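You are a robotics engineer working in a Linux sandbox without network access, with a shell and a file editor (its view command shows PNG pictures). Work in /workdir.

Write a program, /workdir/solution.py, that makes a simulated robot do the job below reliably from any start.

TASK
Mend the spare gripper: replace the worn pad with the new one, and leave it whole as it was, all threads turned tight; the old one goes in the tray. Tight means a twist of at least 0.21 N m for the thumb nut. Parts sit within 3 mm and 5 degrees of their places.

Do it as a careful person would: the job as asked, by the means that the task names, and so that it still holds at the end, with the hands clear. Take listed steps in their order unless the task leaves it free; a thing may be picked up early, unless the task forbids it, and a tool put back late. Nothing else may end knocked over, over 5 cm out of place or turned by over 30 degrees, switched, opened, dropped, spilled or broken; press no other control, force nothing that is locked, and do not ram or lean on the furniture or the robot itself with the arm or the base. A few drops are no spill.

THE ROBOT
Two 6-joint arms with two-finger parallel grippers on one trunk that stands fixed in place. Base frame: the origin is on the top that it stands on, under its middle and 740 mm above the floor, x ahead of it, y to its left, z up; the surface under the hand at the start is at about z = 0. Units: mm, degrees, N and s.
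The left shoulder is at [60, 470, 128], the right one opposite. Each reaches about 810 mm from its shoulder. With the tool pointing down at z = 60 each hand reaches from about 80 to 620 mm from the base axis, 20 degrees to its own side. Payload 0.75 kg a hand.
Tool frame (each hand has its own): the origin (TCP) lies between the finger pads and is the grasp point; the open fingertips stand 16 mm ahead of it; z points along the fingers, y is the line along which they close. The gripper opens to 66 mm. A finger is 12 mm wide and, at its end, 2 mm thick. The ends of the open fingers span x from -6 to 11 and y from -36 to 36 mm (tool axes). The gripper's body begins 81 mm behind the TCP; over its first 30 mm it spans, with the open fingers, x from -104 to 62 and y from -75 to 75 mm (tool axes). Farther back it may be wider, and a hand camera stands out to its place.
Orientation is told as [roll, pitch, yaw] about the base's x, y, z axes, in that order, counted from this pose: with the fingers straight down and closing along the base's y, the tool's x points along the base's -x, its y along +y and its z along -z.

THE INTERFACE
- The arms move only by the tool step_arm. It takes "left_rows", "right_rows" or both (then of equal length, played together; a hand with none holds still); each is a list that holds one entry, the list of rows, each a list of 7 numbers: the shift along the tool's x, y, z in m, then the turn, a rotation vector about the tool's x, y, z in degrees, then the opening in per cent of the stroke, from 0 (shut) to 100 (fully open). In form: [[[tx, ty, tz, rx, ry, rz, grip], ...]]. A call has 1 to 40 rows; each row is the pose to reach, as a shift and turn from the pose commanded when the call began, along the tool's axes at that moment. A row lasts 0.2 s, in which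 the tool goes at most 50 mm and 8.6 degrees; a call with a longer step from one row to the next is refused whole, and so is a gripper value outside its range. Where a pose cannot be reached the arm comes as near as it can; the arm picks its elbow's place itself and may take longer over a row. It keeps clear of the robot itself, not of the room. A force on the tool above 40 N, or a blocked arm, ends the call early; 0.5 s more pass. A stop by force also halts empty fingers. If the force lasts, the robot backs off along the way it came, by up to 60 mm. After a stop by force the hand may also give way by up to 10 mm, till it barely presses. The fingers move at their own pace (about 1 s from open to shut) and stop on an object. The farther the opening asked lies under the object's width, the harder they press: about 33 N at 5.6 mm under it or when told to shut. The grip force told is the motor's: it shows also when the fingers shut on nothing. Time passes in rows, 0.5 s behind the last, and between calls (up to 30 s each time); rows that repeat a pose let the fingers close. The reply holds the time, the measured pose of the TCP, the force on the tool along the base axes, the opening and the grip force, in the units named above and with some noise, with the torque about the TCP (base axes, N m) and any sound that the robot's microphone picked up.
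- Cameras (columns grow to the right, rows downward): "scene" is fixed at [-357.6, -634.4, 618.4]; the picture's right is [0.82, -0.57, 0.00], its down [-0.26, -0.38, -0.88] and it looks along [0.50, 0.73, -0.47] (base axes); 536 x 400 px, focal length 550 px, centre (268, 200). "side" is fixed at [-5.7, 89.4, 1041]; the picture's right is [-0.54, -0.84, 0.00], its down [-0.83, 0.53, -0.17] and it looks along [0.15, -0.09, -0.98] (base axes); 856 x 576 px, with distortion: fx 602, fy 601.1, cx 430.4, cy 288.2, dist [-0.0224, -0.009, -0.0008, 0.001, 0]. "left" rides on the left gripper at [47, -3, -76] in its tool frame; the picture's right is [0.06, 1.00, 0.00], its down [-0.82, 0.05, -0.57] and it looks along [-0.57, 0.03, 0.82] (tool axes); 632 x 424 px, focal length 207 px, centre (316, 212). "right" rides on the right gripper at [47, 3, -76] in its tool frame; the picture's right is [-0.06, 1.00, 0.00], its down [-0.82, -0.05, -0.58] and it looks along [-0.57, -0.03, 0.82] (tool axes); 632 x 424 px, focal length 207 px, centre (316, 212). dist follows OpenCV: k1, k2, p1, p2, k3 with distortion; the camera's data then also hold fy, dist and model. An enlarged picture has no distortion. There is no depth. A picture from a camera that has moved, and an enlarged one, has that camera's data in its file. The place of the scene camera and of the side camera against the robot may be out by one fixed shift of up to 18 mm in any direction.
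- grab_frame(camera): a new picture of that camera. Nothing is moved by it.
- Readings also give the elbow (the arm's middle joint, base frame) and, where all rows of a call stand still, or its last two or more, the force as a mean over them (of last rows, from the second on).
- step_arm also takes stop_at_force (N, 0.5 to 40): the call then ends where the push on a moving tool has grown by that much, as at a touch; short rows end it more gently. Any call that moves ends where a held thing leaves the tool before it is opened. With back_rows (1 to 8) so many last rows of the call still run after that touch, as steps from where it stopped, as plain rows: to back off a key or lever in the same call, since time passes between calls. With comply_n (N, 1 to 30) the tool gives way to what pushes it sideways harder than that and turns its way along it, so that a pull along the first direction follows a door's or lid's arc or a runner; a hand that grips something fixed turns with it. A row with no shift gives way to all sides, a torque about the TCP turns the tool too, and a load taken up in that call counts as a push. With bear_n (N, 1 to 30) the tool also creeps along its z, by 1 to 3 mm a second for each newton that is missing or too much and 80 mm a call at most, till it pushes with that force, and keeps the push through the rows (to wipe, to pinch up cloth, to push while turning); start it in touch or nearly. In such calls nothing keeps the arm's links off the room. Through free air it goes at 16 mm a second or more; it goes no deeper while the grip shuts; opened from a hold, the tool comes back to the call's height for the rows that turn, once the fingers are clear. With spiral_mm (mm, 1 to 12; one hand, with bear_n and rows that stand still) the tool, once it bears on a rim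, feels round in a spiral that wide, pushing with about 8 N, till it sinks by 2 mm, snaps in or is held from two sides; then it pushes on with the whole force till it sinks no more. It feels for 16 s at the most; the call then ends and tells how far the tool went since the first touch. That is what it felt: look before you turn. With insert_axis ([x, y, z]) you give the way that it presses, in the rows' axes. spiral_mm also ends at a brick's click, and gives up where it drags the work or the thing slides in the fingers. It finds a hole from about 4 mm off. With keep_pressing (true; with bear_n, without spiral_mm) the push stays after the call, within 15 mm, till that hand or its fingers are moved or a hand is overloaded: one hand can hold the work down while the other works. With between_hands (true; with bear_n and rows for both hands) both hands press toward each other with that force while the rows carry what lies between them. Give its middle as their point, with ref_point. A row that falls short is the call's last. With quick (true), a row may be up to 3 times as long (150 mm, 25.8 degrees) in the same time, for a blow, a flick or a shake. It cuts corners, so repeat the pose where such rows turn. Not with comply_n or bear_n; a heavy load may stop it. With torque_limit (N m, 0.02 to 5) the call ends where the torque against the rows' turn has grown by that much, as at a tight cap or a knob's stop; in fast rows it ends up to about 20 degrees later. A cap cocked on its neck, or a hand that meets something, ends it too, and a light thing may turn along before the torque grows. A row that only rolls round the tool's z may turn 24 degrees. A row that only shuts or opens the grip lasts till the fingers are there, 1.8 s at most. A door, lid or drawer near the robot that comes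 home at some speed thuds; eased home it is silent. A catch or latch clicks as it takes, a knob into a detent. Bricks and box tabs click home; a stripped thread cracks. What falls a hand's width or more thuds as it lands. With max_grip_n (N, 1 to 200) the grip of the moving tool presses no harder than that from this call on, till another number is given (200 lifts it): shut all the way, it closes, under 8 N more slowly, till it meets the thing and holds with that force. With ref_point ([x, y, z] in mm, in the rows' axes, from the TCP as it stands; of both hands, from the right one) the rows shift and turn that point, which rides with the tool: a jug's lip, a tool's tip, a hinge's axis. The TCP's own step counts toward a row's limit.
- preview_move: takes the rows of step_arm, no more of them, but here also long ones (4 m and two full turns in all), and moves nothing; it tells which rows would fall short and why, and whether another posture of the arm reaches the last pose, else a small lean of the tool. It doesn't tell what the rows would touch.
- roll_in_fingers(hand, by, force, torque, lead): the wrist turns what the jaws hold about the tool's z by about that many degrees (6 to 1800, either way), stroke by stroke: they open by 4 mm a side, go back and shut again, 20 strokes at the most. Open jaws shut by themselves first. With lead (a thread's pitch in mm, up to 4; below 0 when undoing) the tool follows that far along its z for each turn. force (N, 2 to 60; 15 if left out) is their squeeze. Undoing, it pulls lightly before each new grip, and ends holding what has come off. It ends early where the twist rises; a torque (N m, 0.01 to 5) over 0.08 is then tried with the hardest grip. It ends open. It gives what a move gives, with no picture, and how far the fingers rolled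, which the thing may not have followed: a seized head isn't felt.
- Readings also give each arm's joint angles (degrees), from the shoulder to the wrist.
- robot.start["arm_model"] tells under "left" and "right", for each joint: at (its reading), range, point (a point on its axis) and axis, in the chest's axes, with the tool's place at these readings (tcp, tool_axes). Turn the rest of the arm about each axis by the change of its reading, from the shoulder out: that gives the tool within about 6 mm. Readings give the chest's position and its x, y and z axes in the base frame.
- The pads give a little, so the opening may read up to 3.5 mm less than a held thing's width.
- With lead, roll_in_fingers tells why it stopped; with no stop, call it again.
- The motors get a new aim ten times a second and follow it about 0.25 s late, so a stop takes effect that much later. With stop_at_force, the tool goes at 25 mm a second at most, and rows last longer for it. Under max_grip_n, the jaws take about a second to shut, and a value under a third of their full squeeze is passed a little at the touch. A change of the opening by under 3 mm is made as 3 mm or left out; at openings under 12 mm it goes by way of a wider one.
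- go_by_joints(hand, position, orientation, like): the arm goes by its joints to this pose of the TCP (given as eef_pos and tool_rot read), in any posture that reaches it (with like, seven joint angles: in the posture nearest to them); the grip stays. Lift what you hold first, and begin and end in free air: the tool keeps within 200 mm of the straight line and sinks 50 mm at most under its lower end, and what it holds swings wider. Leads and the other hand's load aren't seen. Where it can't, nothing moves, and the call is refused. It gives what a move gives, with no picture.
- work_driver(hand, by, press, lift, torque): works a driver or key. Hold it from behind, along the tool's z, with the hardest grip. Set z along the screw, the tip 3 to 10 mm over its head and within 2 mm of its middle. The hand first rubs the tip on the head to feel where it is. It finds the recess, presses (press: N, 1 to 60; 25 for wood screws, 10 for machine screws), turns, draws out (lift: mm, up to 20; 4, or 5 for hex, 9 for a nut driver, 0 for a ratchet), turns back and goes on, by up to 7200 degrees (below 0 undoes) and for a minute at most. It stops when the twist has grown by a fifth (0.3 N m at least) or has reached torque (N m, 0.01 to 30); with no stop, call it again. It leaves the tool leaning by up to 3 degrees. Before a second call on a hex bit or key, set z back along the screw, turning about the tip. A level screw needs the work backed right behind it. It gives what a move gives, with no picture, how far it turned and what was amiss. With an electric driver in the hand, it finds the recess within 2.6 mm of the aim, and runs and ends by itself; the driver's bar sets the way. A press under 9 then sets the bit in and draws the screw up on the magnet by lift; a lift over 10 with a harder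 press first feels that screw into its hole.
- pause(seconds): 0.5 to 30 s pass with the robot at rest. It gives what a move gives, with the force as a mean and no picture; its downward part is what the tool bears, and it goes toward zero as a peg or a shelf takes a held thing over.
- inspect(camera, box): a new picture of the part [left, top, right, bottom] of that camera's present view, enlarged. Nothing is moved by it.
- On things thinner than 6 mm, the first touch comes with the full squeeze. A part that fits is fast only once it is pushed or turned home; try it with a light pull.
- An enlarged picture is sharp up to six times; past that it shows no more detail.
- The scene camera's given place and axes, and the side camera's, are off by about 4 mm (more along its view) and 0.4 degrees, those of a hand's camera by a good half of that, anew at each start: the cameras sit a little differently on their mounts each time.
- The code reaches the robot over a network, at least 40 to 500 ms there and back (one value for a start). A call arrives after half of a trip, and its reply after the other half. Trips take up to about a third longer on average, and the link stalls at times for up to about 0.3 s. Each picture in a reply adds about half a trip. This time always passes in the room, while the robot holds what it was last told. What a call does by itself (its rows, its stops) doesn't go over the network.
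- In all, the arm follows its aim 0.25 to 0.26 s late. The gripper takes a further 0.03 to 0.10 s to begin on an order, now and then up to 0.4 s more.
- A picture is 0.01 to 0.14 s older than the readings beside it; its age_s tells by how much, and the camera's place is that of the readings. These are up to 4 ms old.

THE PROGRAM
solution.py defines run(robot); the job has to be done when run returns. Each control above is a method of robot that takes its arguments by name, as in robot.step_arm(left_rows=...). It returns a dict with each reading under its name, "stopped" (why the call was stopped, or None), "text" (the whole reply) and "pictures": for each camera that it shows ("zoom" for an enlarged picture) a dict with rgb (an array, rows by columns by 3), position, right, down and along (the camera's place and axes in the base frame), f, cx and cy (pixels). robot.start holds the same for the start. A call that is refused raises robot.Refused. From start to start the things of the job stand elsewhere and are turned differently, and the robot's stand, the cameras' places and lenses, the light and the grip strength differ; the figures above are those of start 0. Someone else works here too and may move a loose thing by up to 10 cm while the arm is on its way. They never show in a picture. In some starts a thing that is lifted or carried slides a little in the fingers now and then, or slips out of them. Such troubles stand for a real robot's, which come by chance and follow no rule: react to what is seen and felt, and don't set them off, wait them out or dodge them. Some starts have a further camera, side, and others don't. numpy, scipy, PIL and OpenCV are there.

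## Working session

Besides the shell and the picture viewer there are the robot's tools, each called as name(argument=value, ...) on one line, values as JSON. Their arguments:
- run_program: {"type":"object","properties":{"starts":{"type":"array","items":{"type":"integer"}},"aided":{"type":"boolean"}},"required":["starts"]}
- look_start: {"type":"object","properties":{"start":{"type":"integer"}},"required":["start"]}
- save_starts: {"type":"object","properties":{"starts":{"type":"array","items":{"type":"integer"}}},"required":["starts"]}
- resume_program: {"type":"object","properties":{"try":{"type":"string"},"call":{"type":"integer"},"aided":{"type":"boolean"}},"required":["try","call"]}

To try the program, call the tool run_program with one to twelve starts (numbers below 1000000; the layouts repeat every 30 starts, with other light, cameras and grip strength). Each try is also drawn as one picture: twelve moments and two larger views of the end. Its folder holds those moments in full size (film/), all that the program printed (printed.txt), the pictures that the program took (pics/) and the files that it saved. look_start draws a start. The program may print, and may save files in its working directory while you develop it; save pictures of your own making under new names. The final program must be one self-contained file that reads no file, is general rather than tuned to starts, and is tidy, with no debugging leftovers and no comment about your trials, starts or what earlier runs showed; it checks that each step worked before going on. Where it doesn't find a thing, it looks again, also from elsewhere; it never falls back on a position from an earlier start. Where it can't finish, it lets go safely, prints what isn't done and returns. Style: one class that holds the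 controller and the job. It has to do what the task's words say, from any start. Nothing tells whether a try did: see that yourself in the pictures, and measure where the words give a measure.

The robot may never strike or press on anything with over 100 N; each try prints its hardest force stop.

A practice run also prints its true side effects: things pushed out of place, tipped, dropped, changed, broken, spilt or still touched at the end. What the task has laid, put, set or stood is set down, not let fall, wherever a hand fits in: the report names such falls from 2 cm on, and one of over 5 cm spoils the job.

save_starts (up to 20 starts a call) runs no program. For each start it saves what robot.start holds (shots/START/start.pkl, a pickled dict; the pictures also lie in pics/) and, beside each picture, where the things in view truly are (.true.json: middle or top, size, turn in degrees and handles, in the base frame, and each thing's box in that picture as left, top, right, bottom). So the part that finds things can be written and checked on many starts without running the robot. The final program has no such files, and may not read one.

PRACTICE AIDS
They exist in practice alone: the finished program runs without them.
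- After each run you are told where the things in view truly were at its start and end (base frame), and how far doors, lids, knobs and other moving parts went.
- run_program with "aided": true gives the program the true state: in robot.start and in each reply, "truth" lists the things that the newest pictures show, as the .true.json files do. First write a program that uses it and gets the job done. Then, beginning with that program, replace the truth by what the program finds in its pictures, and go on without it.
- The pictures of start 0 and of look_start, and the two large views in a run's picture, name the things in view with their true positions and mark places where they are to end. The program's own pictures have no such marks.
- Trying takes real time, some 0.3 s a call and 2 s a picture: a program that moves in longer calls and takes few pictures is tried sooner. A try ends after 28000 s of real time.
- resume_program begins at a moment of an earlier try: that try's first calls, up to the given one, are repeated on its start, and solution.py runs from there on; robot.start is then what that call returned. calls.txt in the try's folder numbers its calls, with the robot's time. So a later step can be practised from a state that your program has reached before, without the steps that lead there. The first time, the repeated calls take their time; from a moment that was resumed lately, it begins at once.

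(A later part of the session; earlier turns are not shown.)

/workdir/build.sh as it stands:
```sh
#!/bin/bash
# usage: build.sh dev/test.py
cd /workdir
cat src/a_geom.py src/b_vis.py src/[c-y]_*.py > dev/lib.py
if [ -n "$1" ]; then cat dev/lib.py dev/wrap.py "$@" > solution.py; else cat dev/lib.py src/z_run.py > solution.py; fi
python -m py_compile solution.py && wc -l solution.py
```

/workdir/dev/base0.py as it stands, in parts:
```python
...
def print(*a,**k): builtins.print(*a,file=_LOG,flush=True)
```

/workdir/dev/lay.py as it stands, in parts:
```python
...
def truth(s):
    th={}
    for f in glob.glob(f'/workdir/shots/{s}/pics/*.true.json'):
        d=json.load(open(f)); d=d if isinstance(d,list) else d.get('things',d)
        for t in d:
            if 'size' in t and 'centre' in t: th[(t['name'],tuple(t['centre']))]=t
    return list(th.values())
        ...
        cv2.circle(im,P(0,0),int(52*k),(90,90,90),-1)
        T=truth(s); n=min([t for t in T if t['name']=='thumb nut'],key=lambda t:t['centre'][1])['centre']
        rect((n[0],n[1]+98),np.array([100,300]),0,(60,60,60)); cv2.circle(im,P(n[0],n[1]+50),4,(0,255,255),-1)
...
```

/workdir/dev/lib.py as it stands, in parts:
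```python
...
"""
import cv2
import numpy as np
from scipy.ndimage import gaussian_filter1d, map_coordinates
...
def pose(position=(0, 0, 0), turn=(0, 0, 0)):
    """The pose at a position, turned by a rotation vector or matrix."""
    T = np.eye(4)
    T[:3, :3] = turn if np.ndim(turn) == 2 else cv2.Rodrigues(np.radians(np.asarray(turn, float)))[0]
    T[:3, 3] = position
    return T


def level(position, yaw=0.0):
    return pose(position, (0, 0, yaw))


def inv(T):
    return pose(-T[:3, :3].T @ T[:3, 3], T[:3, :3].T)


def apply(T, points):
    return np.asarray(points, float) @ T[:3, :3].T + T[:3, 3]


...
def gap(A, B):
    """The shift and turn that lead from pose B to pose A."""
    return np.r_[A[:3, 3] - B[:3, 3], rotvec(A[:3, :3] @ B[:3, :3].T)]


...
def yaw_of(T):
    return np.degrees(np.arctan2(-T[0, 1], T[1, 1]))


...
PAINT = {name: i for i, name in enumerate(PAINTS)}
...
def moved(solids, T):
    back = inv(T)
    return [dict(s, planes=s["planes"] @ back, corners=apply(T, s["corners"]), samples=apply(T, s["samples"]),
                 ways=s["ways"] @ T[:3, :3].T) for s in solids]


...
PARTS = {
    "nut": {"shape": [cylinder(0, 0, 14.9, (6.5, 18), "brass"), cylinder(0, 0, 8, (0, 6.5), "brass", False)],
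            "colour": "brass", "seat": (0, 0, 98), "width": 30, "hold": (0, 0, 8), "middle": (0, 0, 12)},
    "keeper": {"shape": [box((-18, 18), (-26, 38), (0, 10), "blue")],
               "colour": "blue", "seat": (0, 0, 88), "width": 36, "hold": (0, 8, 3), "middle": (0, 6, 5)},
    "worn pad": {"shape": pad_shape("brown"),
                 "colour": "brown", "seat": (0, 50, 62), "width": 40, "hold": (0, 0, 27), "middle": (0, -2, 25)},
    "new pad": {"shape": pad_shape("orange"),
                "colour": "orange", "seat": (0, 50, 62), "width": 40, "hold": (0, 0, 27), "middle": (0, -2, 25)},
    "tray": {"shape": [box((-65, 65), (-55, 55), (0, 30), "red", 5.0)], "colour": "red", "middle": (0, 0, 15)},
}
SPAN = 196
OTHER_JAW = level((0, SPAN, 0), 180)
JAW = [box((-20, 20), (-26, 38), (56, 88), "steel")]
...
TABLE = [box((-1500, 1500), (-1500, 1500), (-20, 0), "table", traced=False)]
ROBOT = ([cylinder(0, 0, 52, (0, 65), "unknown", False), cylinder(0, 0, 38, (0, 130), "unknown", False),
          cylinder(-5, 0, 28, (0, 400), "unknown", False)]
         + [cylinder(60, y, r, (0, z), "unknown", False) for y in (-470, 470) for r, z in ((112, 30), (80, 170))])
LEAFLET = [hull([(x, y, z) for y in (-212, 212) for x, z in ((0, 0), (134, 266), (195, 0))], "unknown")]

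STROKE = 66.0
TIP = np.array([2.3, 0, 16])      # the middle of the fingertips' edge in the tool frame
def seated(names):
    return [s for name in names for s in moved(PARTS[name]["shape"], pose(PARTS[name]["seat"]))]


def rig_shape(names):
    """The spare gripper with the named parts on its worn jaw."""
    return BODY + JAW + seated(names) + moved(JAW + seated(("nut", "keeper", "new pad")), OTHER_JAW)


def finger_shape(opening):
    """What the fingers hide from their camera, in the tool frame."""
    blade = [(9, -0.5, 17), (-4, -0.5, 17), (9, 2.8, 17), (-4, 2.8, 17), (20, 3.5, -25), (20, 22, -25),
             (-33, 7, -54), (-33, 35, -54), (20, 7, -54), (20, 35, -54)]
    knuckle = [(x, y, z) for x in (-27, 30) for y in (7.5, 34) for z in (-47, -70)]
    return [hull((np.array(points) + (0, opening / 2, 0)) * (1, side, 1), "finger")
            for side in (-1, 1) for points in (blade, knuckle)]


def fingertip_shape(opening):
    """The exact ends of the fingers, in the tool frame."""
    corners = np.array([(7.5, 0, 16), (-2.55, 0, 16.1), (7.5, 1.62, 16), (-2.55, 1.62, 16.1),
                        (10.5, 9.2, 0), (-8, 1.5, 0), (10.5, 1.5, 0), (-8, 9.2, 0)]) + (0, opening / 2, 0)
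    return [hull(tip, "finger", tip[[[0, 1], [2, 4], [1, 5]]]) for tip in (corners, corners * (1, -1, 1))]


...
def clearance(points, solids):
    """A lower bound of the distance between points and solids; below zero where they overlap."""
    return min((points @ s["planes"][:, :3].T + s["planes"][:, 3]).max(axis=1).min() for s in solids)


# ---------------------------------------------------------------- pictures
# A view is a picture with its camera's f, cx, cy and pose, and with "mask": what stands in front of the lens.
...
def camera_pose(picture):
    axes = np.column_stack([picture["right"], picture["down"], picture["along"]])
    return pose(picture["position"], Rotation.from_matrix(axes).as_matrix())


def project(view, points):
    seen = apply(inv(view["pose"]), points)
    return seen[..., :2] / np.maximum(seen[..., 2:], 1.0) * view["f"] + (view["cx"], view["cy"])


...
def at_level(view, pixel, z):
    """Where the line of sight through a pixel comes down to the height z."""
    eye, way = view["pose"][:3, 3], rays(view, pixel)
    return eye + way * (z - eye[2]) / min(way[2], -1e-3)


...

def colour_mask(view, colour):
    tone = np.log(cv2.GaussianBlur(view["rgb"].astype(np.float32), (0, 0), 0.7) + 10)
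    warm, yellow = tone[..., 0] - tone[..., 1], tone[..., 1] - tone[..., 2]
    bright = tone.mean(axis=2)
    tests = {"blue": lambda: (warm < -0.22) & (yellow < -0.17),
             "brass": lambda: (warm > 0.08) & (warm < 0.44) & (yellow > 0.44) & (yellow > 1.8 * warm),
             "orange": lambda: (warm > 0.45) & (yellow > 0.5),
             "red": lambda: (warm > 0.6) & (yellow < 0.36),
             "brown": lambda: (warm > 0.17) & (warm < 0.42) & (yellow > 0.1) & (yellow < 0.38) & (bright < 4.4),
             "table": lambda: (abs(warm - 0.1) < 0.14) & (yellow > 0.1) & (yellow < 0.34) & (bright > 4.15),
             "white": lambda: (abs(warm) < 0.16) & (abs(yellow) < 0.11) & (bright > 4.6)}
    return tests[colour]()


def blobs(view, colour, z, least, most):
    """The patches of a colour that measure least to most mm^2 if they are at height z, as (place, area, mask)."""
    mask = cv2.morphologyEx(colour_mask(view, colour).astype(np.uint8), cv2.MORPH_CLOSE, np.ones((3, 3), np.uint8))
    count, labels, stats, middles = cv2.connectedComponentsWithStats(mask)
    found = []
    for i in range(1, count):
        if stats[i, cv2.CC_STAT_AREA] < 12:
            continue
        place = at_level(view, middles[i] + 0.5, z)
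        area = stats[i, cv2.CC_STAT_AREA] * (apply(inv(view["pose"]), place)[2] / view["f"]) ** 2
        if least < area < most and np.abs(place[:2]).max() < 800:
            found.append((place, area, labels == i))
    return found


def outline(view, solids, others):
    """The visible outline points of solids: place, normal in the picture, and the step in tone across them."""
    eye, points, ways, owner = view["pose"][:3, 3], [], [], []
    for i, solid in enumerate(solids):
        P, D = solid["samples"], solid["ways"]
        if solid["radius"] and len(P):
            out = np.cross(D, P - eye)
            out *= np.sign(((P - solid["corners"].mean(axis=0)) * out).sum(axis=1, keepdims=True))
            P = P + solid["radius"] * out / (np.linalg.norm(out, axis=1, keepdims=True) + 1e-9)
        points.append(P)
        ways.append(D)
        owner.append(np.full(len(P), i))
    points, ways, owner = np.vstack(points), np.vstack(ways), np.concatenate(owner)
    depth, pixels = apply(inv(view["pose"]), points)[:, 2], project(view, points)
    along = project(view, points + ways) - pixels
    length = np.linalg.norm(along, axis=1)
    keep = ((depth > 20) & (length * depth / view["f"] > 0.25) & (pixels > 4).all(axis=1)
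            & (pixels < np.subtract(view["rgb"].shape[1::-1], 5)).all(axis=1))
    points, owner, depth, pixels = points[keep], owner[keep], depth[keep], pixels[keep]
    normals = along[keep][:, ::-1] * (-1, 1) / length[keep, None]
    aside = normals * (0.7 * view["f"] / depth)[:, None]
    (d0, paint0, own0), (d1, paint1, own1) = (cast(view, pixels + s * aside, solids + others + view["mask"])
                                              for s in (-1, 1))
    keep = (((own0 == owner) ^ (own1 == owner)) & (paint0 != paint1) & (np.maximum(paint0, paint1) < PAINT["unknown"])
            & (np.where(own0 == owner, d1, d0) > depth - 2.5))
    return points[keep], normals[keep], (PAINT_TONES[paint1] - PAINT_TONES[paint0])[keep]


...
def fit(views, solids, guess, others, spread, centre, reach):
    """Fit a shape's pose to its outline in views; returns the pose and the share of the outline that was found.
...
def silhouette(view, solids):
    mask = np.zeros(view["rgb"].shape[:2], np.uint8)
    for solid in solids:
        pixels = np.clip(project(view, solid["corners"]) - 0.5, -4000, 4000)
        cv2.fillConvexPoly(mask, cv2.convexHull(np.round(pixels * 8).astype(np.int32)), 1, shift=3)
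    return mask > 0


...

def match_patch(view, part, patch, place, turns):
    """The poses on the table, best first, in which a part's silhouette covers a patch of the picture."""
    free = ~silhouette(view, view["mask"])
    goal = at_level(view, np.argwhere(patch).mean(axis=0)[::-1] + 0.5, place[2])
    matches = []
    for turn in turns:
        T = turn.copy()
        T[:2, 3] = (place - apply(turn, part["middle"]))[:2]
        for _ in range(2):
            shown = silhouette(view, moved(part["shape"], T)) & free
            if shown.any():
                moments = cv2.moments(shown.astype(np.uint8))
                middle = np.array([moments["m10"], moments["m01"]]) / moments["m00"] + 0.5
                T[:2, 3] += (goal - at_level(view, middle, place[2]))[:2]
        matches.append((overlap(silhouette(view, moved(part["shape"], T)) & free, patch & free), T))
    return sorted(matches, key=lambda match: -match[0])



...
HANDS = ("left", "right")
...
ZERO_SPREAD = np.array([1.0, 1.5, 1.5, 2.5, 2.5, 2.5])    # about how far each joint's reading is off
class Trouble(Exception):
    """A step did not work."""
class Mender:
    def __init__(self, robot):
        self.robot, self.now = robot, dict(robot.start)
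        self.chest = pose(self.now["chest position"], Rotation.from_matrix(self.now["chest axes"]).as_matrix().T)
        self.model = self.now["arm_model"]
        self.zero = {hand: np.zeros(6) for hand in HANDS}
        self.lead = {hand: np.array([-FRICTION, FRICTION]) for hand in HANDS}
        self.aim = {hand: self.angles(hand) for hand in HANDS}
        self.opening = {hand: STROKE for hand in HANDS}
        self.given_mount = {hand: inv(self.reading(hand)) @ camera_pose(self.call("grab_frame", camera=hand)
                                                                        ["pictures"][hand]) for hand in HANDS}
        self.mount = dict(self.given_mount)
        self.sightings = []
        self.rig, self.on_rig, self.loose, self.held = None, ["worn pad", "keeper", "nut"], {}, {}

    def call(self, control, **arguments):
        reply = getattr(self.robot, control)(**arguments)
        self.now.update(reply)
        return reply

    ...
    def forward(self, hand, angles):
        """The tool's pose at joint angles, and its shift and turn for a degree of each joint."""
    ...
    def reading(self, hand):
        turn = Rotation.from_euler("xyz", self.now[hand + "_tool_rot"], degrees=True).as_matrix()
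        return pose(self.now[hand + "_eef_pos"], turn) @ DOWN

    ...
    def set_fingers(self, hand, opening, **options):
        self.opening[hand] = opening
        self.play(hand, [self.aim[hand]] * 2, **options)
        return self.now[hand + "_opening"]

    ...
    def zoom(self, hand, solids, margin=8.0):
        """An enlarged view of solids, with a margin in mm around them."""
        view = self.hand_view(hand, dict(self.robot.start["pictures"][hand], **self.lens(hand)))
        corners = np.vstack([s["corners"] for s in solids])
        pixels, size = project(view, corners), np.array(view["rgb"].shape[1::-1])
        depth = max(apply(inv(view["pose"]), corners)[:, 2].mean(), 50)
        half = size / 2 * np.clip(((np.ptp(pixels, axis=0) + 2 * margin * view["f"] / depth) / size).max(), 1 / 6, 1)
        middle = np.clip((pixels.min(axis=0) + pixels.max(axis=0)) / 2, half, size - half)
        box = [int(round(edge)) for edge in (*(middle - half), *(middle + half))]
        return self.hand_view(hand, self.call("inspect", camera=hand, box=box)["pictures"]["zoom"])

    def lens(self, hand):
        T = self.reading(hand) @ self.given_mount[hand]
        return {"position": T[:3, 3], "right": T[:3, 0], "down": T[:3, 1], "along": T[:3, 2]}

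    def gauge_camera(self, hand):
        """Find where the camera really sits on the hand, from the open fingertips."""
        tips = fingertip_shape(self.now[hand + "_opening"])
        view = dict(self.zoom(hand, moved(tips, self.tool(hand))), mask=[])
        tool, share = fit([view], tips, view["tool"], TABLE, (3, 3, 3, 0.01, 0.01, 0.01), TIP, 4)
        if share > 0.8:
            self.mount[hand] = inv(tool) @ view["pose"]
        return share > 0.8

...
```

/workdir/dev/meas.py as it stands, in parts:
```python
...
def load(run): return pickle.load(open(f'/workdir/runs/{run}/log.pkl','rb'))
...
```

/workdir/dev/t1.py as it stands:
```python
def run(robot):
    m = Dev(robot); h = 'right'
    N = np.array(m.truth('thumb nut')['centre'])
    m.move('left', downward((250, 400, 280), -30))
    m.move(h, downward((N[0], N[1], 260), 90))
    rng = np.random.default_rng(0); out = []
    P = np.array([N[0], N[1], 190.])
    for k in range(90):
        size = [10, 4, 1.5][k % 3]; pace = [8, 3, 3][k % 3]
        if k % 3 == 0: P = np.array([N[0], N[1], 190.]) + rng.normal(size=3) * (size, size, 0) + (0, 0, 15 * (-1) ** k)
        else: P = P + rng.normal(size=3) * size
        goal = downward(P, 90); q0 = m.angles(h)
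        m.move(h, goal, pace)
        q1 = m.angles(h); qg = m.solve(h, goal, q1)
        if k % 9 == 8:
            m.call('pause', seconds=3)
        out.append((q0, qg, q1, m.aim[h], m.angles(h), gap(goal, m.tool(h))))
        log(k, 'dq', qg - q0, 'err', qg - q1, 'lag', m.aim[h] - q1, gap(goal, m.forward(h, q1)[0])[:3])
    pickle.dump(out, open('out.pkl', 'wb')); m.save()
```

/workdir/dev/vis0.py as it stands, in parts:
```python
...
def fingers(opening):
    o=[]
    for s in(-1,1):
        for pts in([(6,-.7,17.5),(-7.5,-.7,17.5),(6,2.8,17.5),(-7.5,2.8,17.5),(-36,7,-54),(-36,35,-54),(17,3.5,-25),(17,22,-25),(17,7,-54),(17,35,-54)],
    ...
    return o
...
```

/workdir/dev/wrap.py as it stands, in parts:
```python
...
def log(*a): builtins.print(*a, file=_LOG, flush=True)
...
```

View /tmp/m.png

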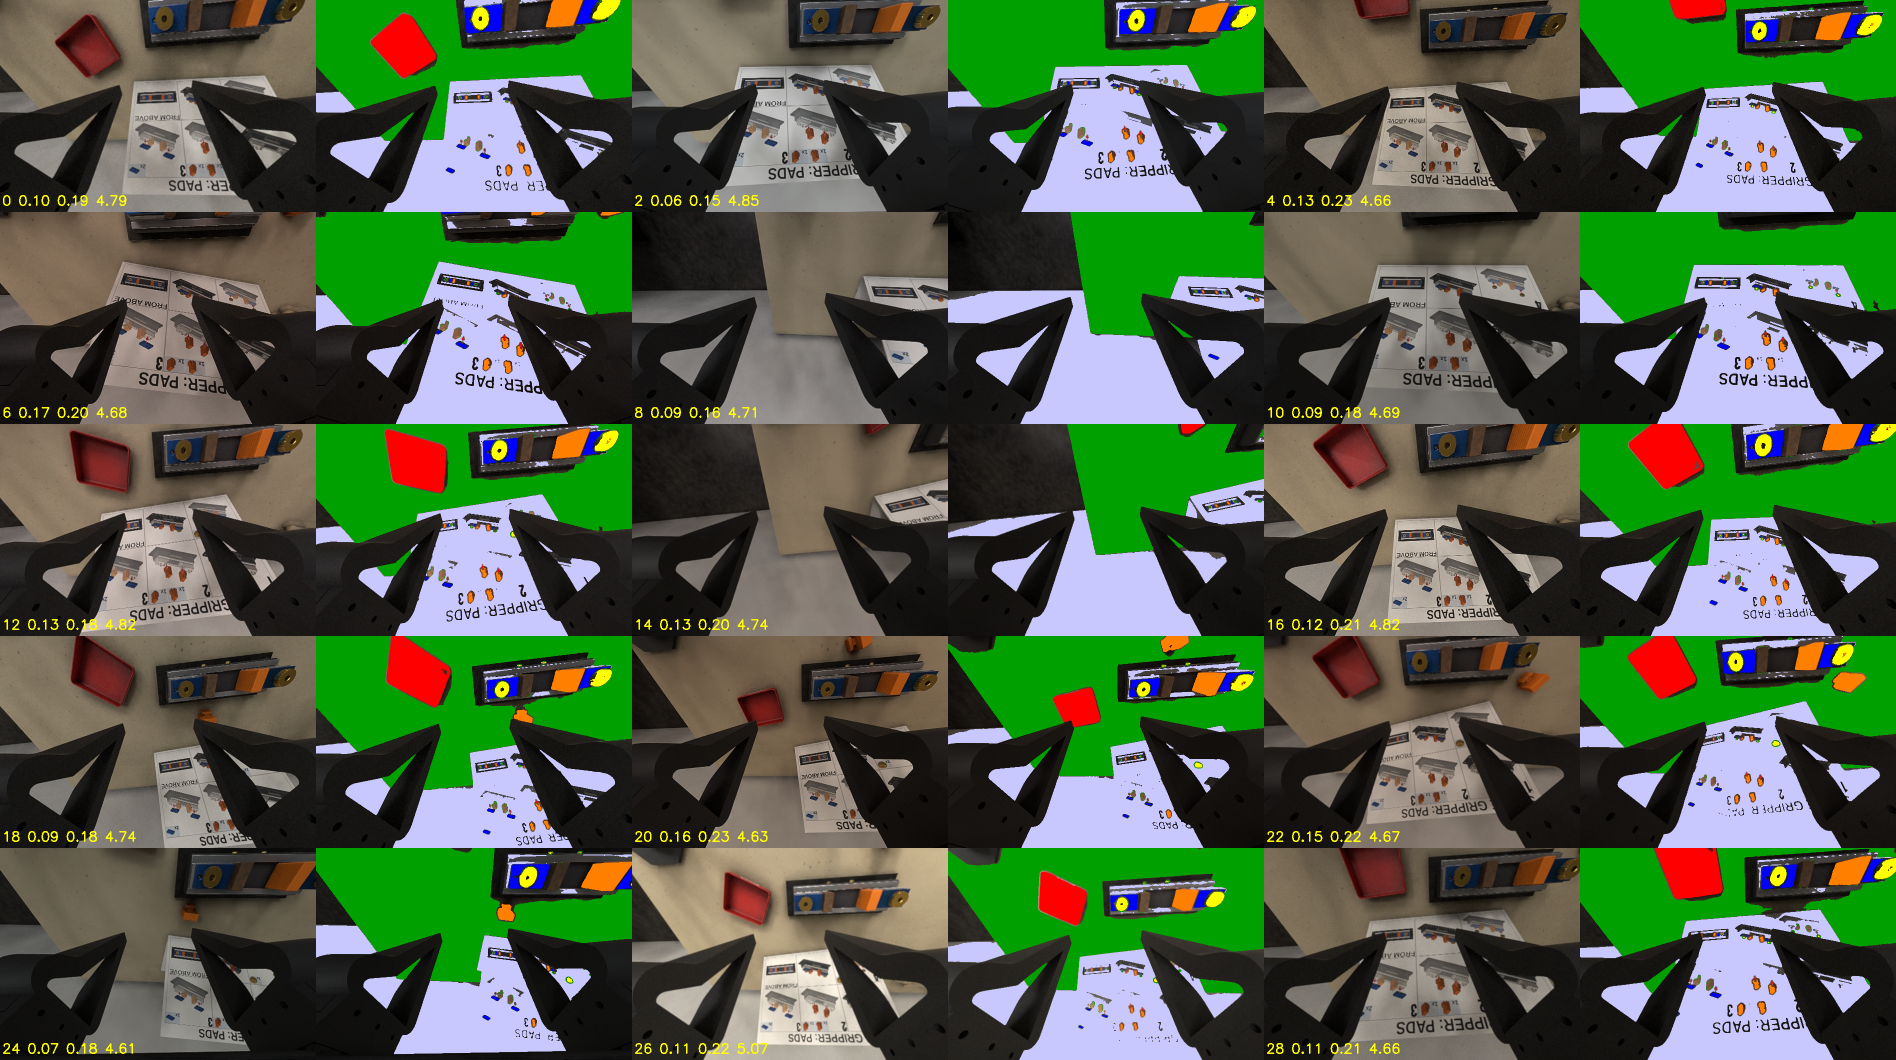

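```bash
cd /workdir && python - <<'E'
s=open('src/b_vis.py').read()
a=s.index('def colour_mask('); b=s.index('def outline(')
s=s[:a]+'''def colour_mask(view, colour):
    tone = np.log(cv2.GaussianBlur(view["rgb"].astype(np.float32), (0, 0), 0.8) + 10)
    warm, yellow, bright = tone[..., 0] - tone[..., 1], tone[..., 1] - tone[..., 2], tone.mean(axis=2)
    beige = (abs(warm - 0.11) < 0.12) & (yellow > 0.11) & (yellow < 0.32) & (bright > 4.15)
    if beige.mean() > 0.08:     # the table tells the camera's colour cast and exposure
        warm, yellow, bright = (a - np.median(a[beige]) + b for a, b in ((warm, 0.11), (yellow, 0.19), (bright, 4.75)))
    return {"blue": (warm < -0.22) & (yellow < -0.17),
            "brass": (warm > 0.08) & (warm < 0.44) & (yellow > 0.42) & (yellow > 1.7 * warm),
            "orange": (warm > 0.45) & (yellow > 0.5),
            "red": (warm > 0.5) & (yellow < 0.36),
            "brown": (warm > 0.19) & (warm < 0.5) & (yellow > 0.14) & (yellow < 0.42) & (bright < 4.45),
            "table": (abs(warm - 0.11) < 0.08) & (yellow > 0.12) & (yellow < 0.31) & (bright > 3.9),
            "white": (abs(warm - 0.04) < 0.1) & (abs(yellow + 0.01) < 0.1) & (bright > 4.45)}[colour]


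def patches(view, mask, z, least, most):
    """The patches of a mask that measure least to most mm^2 if they are at height z, as (place, mask)."""
    mask = cv2.morphologyEx(mask.astype(np.uint8), cv2.MORPH_CLOSE, np.ones((3, 3), np.uint8))
    count, labels, stats, middles = cv2.connectedComponentsWithStats(mask)
    found = []
    for i in np.flatnonzero(stats[1:, cv2.CC_STAT_AREA] > 25) + 1:
        place = at_level(view, middles[i] + 0.5, z)
        seen = apply(inv(view["pose"]), place)
        area = stats[i, cv2.CC_STAT_AREA] * seen[2] ** 3 / np.linalg.norm(seen) / view["f"] ** 2
        if least < area < most and np.abs(place[:2]).max() < 700:
            found.append((place, labels == i))
    return found


def on_ground(view, mask, points):
    """Which points fall on a mask of the picture, clear of the fingers."""
    pixels = np.floor(project(view, points)).astype(int)
    inside = (pixels >= 0).all(axis=1) & (pixels < mask.shape[::-1]).all(axis=1)
    pixels[~inside] = 0
    mask = mask & ~silhouette(view, view["mask"])
    return inside & (apply(inv(view["pose"]), points)[:, 2] > 1) & mask[pixels[:, 1], pixels[:, 0]]


'''+s[b:]
s=s.replace('''    for solid in solids:
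        pixels = np.clip(project(view, solid["corners"]) - 0.5, -4000, 4000)
''','''    for solid in solids:
        if apply(inv(view["pose"]), solid["corners"])[:, 2].max() < 1:
            continue
        pixels = np.clip(project(view, solid["corners"]) - 0.5, -40000, 40000)
''')
s=s.replace('''def match_patch(view, part, patch, place, turns):
    """The poses on the table, best first, in which a part's silhouette covers a patch of the picture."""
    free = ~silhouette(view, view["mask"])
''','''def match_patch(view, part, patch, place, turns, hiding):
    """The poses on the table, best first, in which a part's silhouette covers a patch of the picture."""
    free = ~silhouette(view, view["mask"] + hiding) | patch
''')
open('src/b_vis.py','w').write(s)

s=open('src/a_geom.py').read()
s=s.replace('"width": 30, "hold": (0, 0, 8), "middle": (0, 0, 12)}','"width": 30, "hold": (0, -1.8, 10), "middle": (0, 0, 12),\n            "area": (300, 1300)}')
s=s.replace('"hold": (0, 8, 3), "middle": (0, 6, 5)}','"hold": (0, 6, 3.5), "middle": (0, 6, 5),\n               "area": (400, 3500)}')
s=s.replace('"hold": (0, 0, 27), "middle": (0, -2, 25)}','"hold": (0, 0, 30), "middle": (0, -2, 25),\n                 "area": (450, 3800)}')
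s=s.replace('"colour": "red", "middle": (0, 0, 15)}','"colour": "red", "middle": (0, 0, 15),\n             "area": (4000, 24000)}')
s=s.replace('''def finger_shape(''','''def grasp(name, yaw=90, tilt=0):
    """A tool pose for gripping a part, in the part's frame."""
    return level(PARTS[name]["hold"], yaw) @ pose(turn=(0, 180 + tilt, 0)) @ pose(-TIP)


def finger_shape(''')
open('src/a_geom.py','w').write(s)
E
cat > src/d_see.py <<'E'

    # ------------------------------------------------------------ looking

    def hand_view(self, hand, picture):
        """A hand camera's picture as a view, with the camera at its true pose."""
        angles = self.angles(hand, camera_pose(picture) @ inv(self.given_mount[hand]))
        return self.posed(dict(picture, hand=hand, angles=angles, fingers=finger_shape(self.now[hand + "_opening"])))

    def posed(self, view):
        tool = self.forward(view["hand"], view["angles"] + self.zero[view["hand"]])[0]
        return dict(view, tool=tool, pose=tool @ self.mount[view["hand"]], mask=moved(view["fingers"], tool))

    def look(self, hand):
        return self.hand_view(hand, self.call("grab_frame", camera=hand)["pictures"][hand])

    def zoom(self, hand, solids, margin=10.0):
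        """An enlarged view of solids, with a margin in mm around them."""
        view = dict(self.lens[hand], pose=self.tool(hand) @ self.mount[hand])
        corners = np.vstack([s["corners"] for s in solids])
        pixels, size = project(view, corners), np.array(view["rgb"].shape[1::-1])
        depth = max(apply(inv(view["pose"]), corners)[:, 2].mean(), 50)
        half = size / 2 * np.clip(((np.ptp(pixels, axis=0) + 2 * margin * view["f"] / depth) / size).max(), 1 / 6, 1)
        middle = np.clip((pixels.min(axis=0) + pixels.max(axis=0)) / 2, half, size - half)
        frame = [int(round(edge)) for edge in (*(middle - half), *(middle + half))]
        return self.hand_view(hand, self.call("inspect", camera=hand, box=frame)["pictures"]["zoom"])

    def gauge_camera(self, hand):
        """Find where the camera really sits on the hand, from the open fingertips."""
        tips = fingertip_shape(self.now[hand + "_opening"])
        view = dict(self.zoom(hand, moved(tips, self.tool(hand))), mask=[])
        tool, share = fit([view], tips, view["tool"], TABLE, (3, 3, 3, 0.01, 0.01, 0.01), TIP, 5)
        if share > 0.85:
            self.mount[hand] = inv(tool) @ view["pose"]
            self.gauged.add(hand)

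    def gauge_joints(self, view, rig):
        """Find by how much the joints' readings are off, from this and all earlier sightings of the spare gripper."""
        def unpack(x):
            return dict(zip(HANDS, x[:12].reshape(2, 6))), level((*x[12:14], 0), x[14])

        def misses(x):
            zero, frame = unpack(x)
            seen = [gap(self.forward(hand, angles + zero[hand])[0] @ T @ pose(JAW_MIDDLE), frame @ pose(JAW_MIDDLE))
                    / (1, 1, 1, 0.25, 0.25, 0.25) for hand, angles, T in self.sightings]
            return np.concatenate([*seen, x[:6] / ZERO_SPREAD, x[6:12] / ZERO_SPREAD])

        self.sightings.append((view["hand"], view["angles"], inv(view["tool"]) @ rig))
        first = np.r_[self.zero["left"], self.zero["right"], rig[:2, 3], yaw_of(rig)]
        self.zero, self.rig = unpack(least_squares(misses, first, loss="soft_l1", f_scale=2.0).x)

    def find_rig(self, view):
        """The spare gripper's pose in a wide view, told by its two brass nuts and its one orange pad; or None."""
        nuts = [place for place, _ in patches(view, colour_mask(view, "brass"), 112, *PARTS["nut"]["area"])]
        orange, best = colour_mask(view, "orange"), (0.6, None)
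        for worn, sound in itertools.permutations(nuts, 2):
            way = sound - worn
            guess = level((*(worn + sound)[:2] / 2, 0), np.degrees(np.arctan2(-way[0], way[1]))) @ pose((0, -SPAN / 2, 0))
            pads = [silhouette(view, moved(seated(["new pad"]), T)) for T in (guess, guess @ OTHER_JAW)]
            worn_share, sound_share = ((orange & pad).sum() / max(pad.sum(), 1) for pad in pads)
            if abs(np.linalg.norm(way) - SPAN) < 35 and sound_share > worn_share + 0.2:
                rig, share = fit([view], rig_shape(self.on_rig), guess, TABLE, (15, 15, 15, 3, 3, 3), (0, SPAN / 2, 110), 12)
                best = max(best, (share, rig), key=lambda found: found[0])
        return best[1]

    def sight_rig(self, hand, doubt=1.0):
        """The spare gripper's pose as this hand sees it now, with the wide and the close view that show it."""
        shape, others = rig_shape(self.on_rig), TABLE + self.leaflet + self.loose_shapes()
        for doubt in (doubt, 4.0):
            views = [self.with_load(self.look(hand))]
            rig, share = fit(views, shape, self.rig, others, doubt * np.repeat([4, 1], 3), JAW_MIDDLE, 6 * doubt)
            if share > 0.6:
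                views.append(self.with_load(self.zoom(hand, moved(JAW + seated(("nut", "new pad")), rig), 15)))
                rig, share = fit(views, shape, rig, others, np.repeat([2, 0.7], 3), JAW_MIDDLE, 2)
                if share > 0.6:
                    return rig, views
        raise Trouble("the spare gripper is not to be seen")

    def with_load(self, view):
        """The view with what the hand holds counted as standing in front of the lens."""
        if view["hand"] not in self.held:
            return view
        name, in_hand = self.held[view["hand"]]
        return dict(view, mask=view["mask"] + moved(PARTS[name]["shape"], view["tool"] @ in_hand))

    def find(self, view, name):
        """A loose thing's rough pose on the table from a wide view, or None."""
        part, rig = PARTS[name], moved(rig_shape(self.on_rig), self.rig)
        alike = [s for s in rig if s["paint"] == PAINT[part["colour"]]]
        taken = cv2.dilate(silhouette(view, alike).astype(np.uint8), np.ones((7, 7), np.uint8)) > 0
        best = (0.6, None)
        for place, patch in patches(view, colour_mask(view, part["colour"]) & ~taken, part["middle"][2], *part["area"]):
            if abs(place[1]) < 560 and clearance(place[None], ROBOT + rig + self.leaflet) > 0:
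                eye = view["pose"][:3, 3]
                hiding = [s for s in rig if clearance(np.linspace(eye, place, 30), [s]) < 25]
                turns = [level((0, 0, 0), yaw) for yaw in range(0, 360, 360 if name == "nut" else 12)]
                best = max(best, match_patch(view, part, patch, place, turns, hiding)[0], key=lambda found: found[0])
        return best[1]

    def find_leaflet(self, views):
        """The leaflet's board, from where its white meets the table."""
        white = np.any([on_ground(view, colour_mask(view, "white"), GROUND) for view in views], axis=0)
        white &= (GROUND[:, 0] > self.rig[0, 3] + 55) & (GROUND[:, 0] < 620)
        white = cv2.morphologyEx(white.reshape(GROUND_SHAPE).astype(np.uint8), cv2.MORPH_OPEN, np.ones((2, 2), np.uint8))
        points, best = GROUND[white.ravel() > 0], (12, [])
        for yaw in range(-40, 41, 2) if len(points) else ():
            ahead, aside = apply(level((0, 0, 0), -yaw), points).T[:2]
            foot = np.sort(ahead)[min(3, len(ahead) - 1)]
            edge = aside[ahead < foot + 20]
            board = level((0, 0, 0), yaw) @ pose((foot - 8, (edge.min() + edge.max()) / 2, 0))
            best = max(best, (len(edge), moved(LEAFLET, board)), key=lambda found: found[0])
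        return best[1]

    def loose_shapes(self, *but):
        return [s for name, T in self.loose.items() if name not in but for s in moved(PARTS[name]["shape"], T)]

    def obstacles(self, *but):
        """All that stands on the table, except the named parts."""
        on_rig = [name for name in self.on_rig if name not in but]
        return ROBOT + self.leaflet + moved(rig_shape(on_rig), self.rig) + self.loose_shapes(*but)
E
python - <<'E'
s=open('/workdir/src/a_geom.py').read()
s=s.replace('import cv2\n','import itertools\n\nimport cv2\n')
s=s.replace('STROKE = 66.0','''JAW_MIDDLE = np.array([0, 30, 90.0])
GROUND_SHAPE = (70, 121)
GROUND = np.array([(x, y, 0.0) for x in range(-40, 660, 10) for y in range(-600, 610, 10)])

STROKE = 66.0''')
open('/workdir/src/a_geom.py','w').write(s)
s=open('/workdir/src/c_arm.py').read()
a=s.index('        self.given_mount = {'); b=s.index('    def call(')
s=s[:a]+'''        self.lens = self.now["pictures"]
        self.given_mount = {hand: inv(self.reading(hand)) @ camera_pose(self.lens[hand]) for hand in HANDS}
        self.mount, self.gauged, self.sightings = dict(self.given_mount), set(), []
        self.rig, self.leaflet, self.free = None, [], None
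        self.on_rig, self.loose, self.held = ["worn pad", "keeper", "nut"], {}, {}

'''+s[b:]
open('/workdir/src/c_arm.py','w').write(s)
E
cat > dev/n2.py <<'E'
from lib import *
import pickle,time,sys
from lay import truth
np.set_printoptions(precision=1,suppress=True,linewidth=170)
class Fake:
    def __init__(s,n): s.start=pickle.load(open(f'/workdir/shots/{n}/start.pkl','rb'))
for s in range(30):
    m=Mender(Fake(s)); th=truth(s); N=min([t['centre'] for t in th if t['name']=='thumb nut'],key=lambda c:c[1])
    t0=time.time(); V={h:m.hand_view(h,m.lens[h]) for h in HANDS}; out=[]
    for h in HANDS:
        rig=m.find_rig(V[h])
        if rig is not None:
            out.append('%s %s %.1f'%(h,rig[:3,3]-[N[0],N[1],0],yaw_of(rig))); m.gauge_joints(V[h],rig)
    print(s,out,'%.1fs'%(time.time()-t0))
    if m.rig is None: continue
    W=[m.posed(V[h]) for h in {s[0] for s in m.sightings}]
    m.leaflet=m.find_leaflet(W); L=[t for t in th if t['name']=='leaflet'][0]
    if m.leaflet:
        c=m.leaflet[0]['corners']; mid=(c[0]+c[2]+c[3]+c[5])/4; d=c[2]-c[0]
        print('    rig',m.rig[:2,3]-N[:2],'%.1f'%yaw_of(m.rig),'leaflet',mid[:2]-L['centre'][:2],'%.0f'%(np.degrees(np.arctan2(d[1],d[0]))-L['yaw']-90))
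    for n in('tray','new pad'):
        for v in W:
            T=m.find(v,n); t=[t for t in th if t['name']==n]
            if T is not None: print('     ',n,v['hand'],apply(T,(0,-6.5 if n!='tray' else 0,0))[:2]-t[0]['centre'][:2],(yaw_of(T)-t[0]['yaw']-(90 if n!='tray' else 0)+180)%360-180,'%.1fs'%(time.time()-t0))
E
./build.sh dev/t1.py; cd dev; python n2.py
```

```text
757 solution.py
0 ['left [ 0.7 -6.1  1.1] 0.3', 'right [-5.7 -3.9  3.7] 1.3'] 0.9s
    rig [-0.3 -1.2] 0.8 leaflet [   6.6 -224.3] 3
      tray right [ 0.7 -2. ] 175.0 1.0s
1 ['left [11.6 -3.1  2.7] 2.5', 'right [ 7.5  1.9 -2.2] -1.1'] 1.1s
    rig [ 1.1 -1.7] -0.2 leaflet [7.8 9.5] 1
      tray right [ 1.9 -3.3] -176.0 1.1s
2 ['right [  1.6 -23.2  -8.3] -1.4'] 0.6s
    rig [9.4 6.8] -1.0 leaflet [14.8 20.4] -1
3 ['left [ 20.4  10.7 -19. ] 1.3', 'right [ 0.9  3.1 -0.8] 4.8'] 1.2s
    rig [ 3.2 -5.2] 0.7 leaflet [10.  -3.6] 1
      tray right [ 6.3 -6.5] 177.0 1.3s
4 ['left [10.8 -4.9 -3. ] -1.2', 'right [-3.9 20.7  1.1] -0.6'] 1.0s
    rig [-5.  -3.2] -0.4 leaflet [0.3 2.6] 1
      new pad left [-0.3 -0.8] -21.0 1.2s
5 ['left [-0.4  2.2  3.2] 0.3', 'right [-0.3 -8.5 -0. ] -0.1'] 1.0s
    rig [1.4 0.5] -0.5 leaflet [ 6.3 -2.3] -1
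      tray right [ 0.5 -2.1] -176.0 1.1s
      tray left [18.2 14.7] -164.0 1.1s
      new pad right [11.2 12.5] -180.0 1.2s
      new pad left [4.7 1.3] 0.0 1.2s
6 [] 0.1s
7 ['right [  8.2 -14.6  -4. ] 3.4'] 0.5s
    rig [ 1.8 -1.2] 3.9 leaflet [ 2.2 32.9] 4
      tray right [14.6 -2. ] -171.0 0.5s
8 [] 0.1s
9 ['left [-12.7 -18.3  10.1] -1.5'] 0.7s
    rig [-6.3  2.9] -0.8 leaflet [-1.7 16.1] -1
10 [] 0.1s
11 ['left [ 9.  17.2 -9.3] -0.8', 'right [ -1.9 -15.6   1.6] -0.0'] 1.4s
    rig [7.8 0.2] 0.5 leaflet [13.6  7.7] -1
      tray right [11.  -1.9] -174.0 1.5s
      tray left [10.4 -2.6] -174.0 1.6s
12 ['left [-30.3  -5.1  16.4] -0.5', 'right [ 20.2 -22.8  -7.6] 1.2'] 1.4s
    rig [10.6  8. ] 0.2 leaflet [16.  14.4] -0
      tray right [10.6  7. ] 179.0 1.5s
      tray left [15.1 20.7] 179.0 1.6s
13 ['left [16.5 -6.   1.2] 1.5', 'right [-7.1  0.  -1.3] -0.3'] 1.8s
    rig [-2.1 -1.3] 1.4 leaflet [  -4.5 -181.5] 1
      tray right [ 0.7 -3.3] -180.0 1.8s
      tray left [5.6 1.3] -180.0 1.9s
14 [] 0.1s
15 ['left [-10.3 -21.5  10.7] -0.5'] 0.9s
    rig [2.  7.8] 0.3 leaflet [-17.5 160.5] -3
16 ['left [-4.  -5.1  3.6] -0.0', 'right [-11.2 -20.1   2.9] 3.0'] 1.4s
    rig [9.9 1.2] 1.3 leaflet [13.9 17.2] 2
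      tray right [13.7  0.7] -180.0 1.5s
      new pad left [2.9 0.2] 2.0 1.6s
17 ['left [ -6.3 -11.8   9.7] 0.9', 'right [-24.6  -5.4   5.3] -0.6'] 1.4s
    rig [ 0.8 -1.8] 1.3 leaflet [  -1.5 -192. ] -1
      new pad right [11.7 -1.8] -175.0 1.5s
      new pad left [11.8 -5.1] 161.0 1.5s
18 ['left [ -7.4 -11.1   7.7] -1.6', 'right [ 10.3 -21.6  -2.1] 2.5'] 1.6s
    rig [2.7 6.3] 1.9 leaflet [ 5.9 31.7] 2
      tray right [8.5 3.4] -174.0 1.7s
      tray left [18.5 16.9] -174.0 1.7s
      new pad right [ 0.6 10.3] 6.0 1.8s
      new pad left [ 4.6 11. ] 78.0 1.9s
19 [] 0.1s
20 ['left [-4.8  8.7 -6.2] -2.9', 'right [-9.6 10.   1. ] 0.8'] 1.3s
    rig [-0.8 -2.6] -0.8 leaflet [ -50.5 -266.8] -14
      tray right [-1.2 -4.4] 177.0 1.4s
      tray left [-2.7 -5.3] 177.0 1.4s
      new pad right [ 0.8 -0.9] -5.0 1.5s
21 ['left [-17.3 -29.3  24.9] -0.0', 'right [ 3.1  8.5 -3. ] 1.1'] 1.8s
    rig [-7.7  3.5] -0.2 leaflet [-2.5  7.2] 0
      tray right [-11.5   3. ] -176.0 2.0s
22 ['right [-4.  -3.6  3.9] 0.1'] 1.1s
    rig [8.7 2.1] -0.3 leaflet [ 7.5 45.6] 0
      tray right [6.8 1. ] -180.0 1.2s
      new pad right [10.   2.7] -2.0 1.2s
23 [] 0.1s
24 ['left [ 7.7 -3.6 -0.7] 0.0'] 0.7s
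    rig [-6.8 -5.7] -0.4 leaflet [11.4 68.4] 0
      new pad left [-4.9 -7.1] 1.0 0.8s
25 ['left [13.3  6.7 -1.1] 2.6', 'right [ 6.2 -3.6 -1.8] 0.3'] 1.4s
    rig [0.5 1.2] 0.6 leaflet [ 6.7 18.2] 1
      tray right [11.  -1.8] -177.0 1.5s
      tray left [5.7 0.2] -177.0 1.6s
      new pad left [-2.8  1.7] -6.0 1.6s
26 ['left [-21.2   0.7   8.4] -1.8', 'right [ 0.7 19.2  2.8] 0.3'] 1.2s
    rig [-7.   1.1] -2.2 leaflet [ 0.  -7.4] -3
      tray right [-13.1  -0.6] 176.0 1.2s
27 ['left [20.4 15.4 -7.9] 4.4', 'right [-18.    0.9   1.7] 2.6'] 1.6s
    rig [ 5.1 -4. ] 1.3 leaflet [9.4 9.4] 2
      new pad right [-3.7 -1.4] -7.0 1.7s
      new pad left [-3.3 -3.7] 5.0 1.7s
28 ['left [ -7.1  27.8 -14.1] -3.8', 'right [10.4 -9.9 -4.5] 0.3'] 1.3s
    rig [1.7 0.1] -1.7 leaflet [6.8 4.4] -3
      tray right [-3.2  0.7] -178.0 1.4s
      tray left [ 3.2 14.4] -178.0 1.4s
      new pad left [12.1  2.5] -2.0 1.6s
29 [] 0.1s
```

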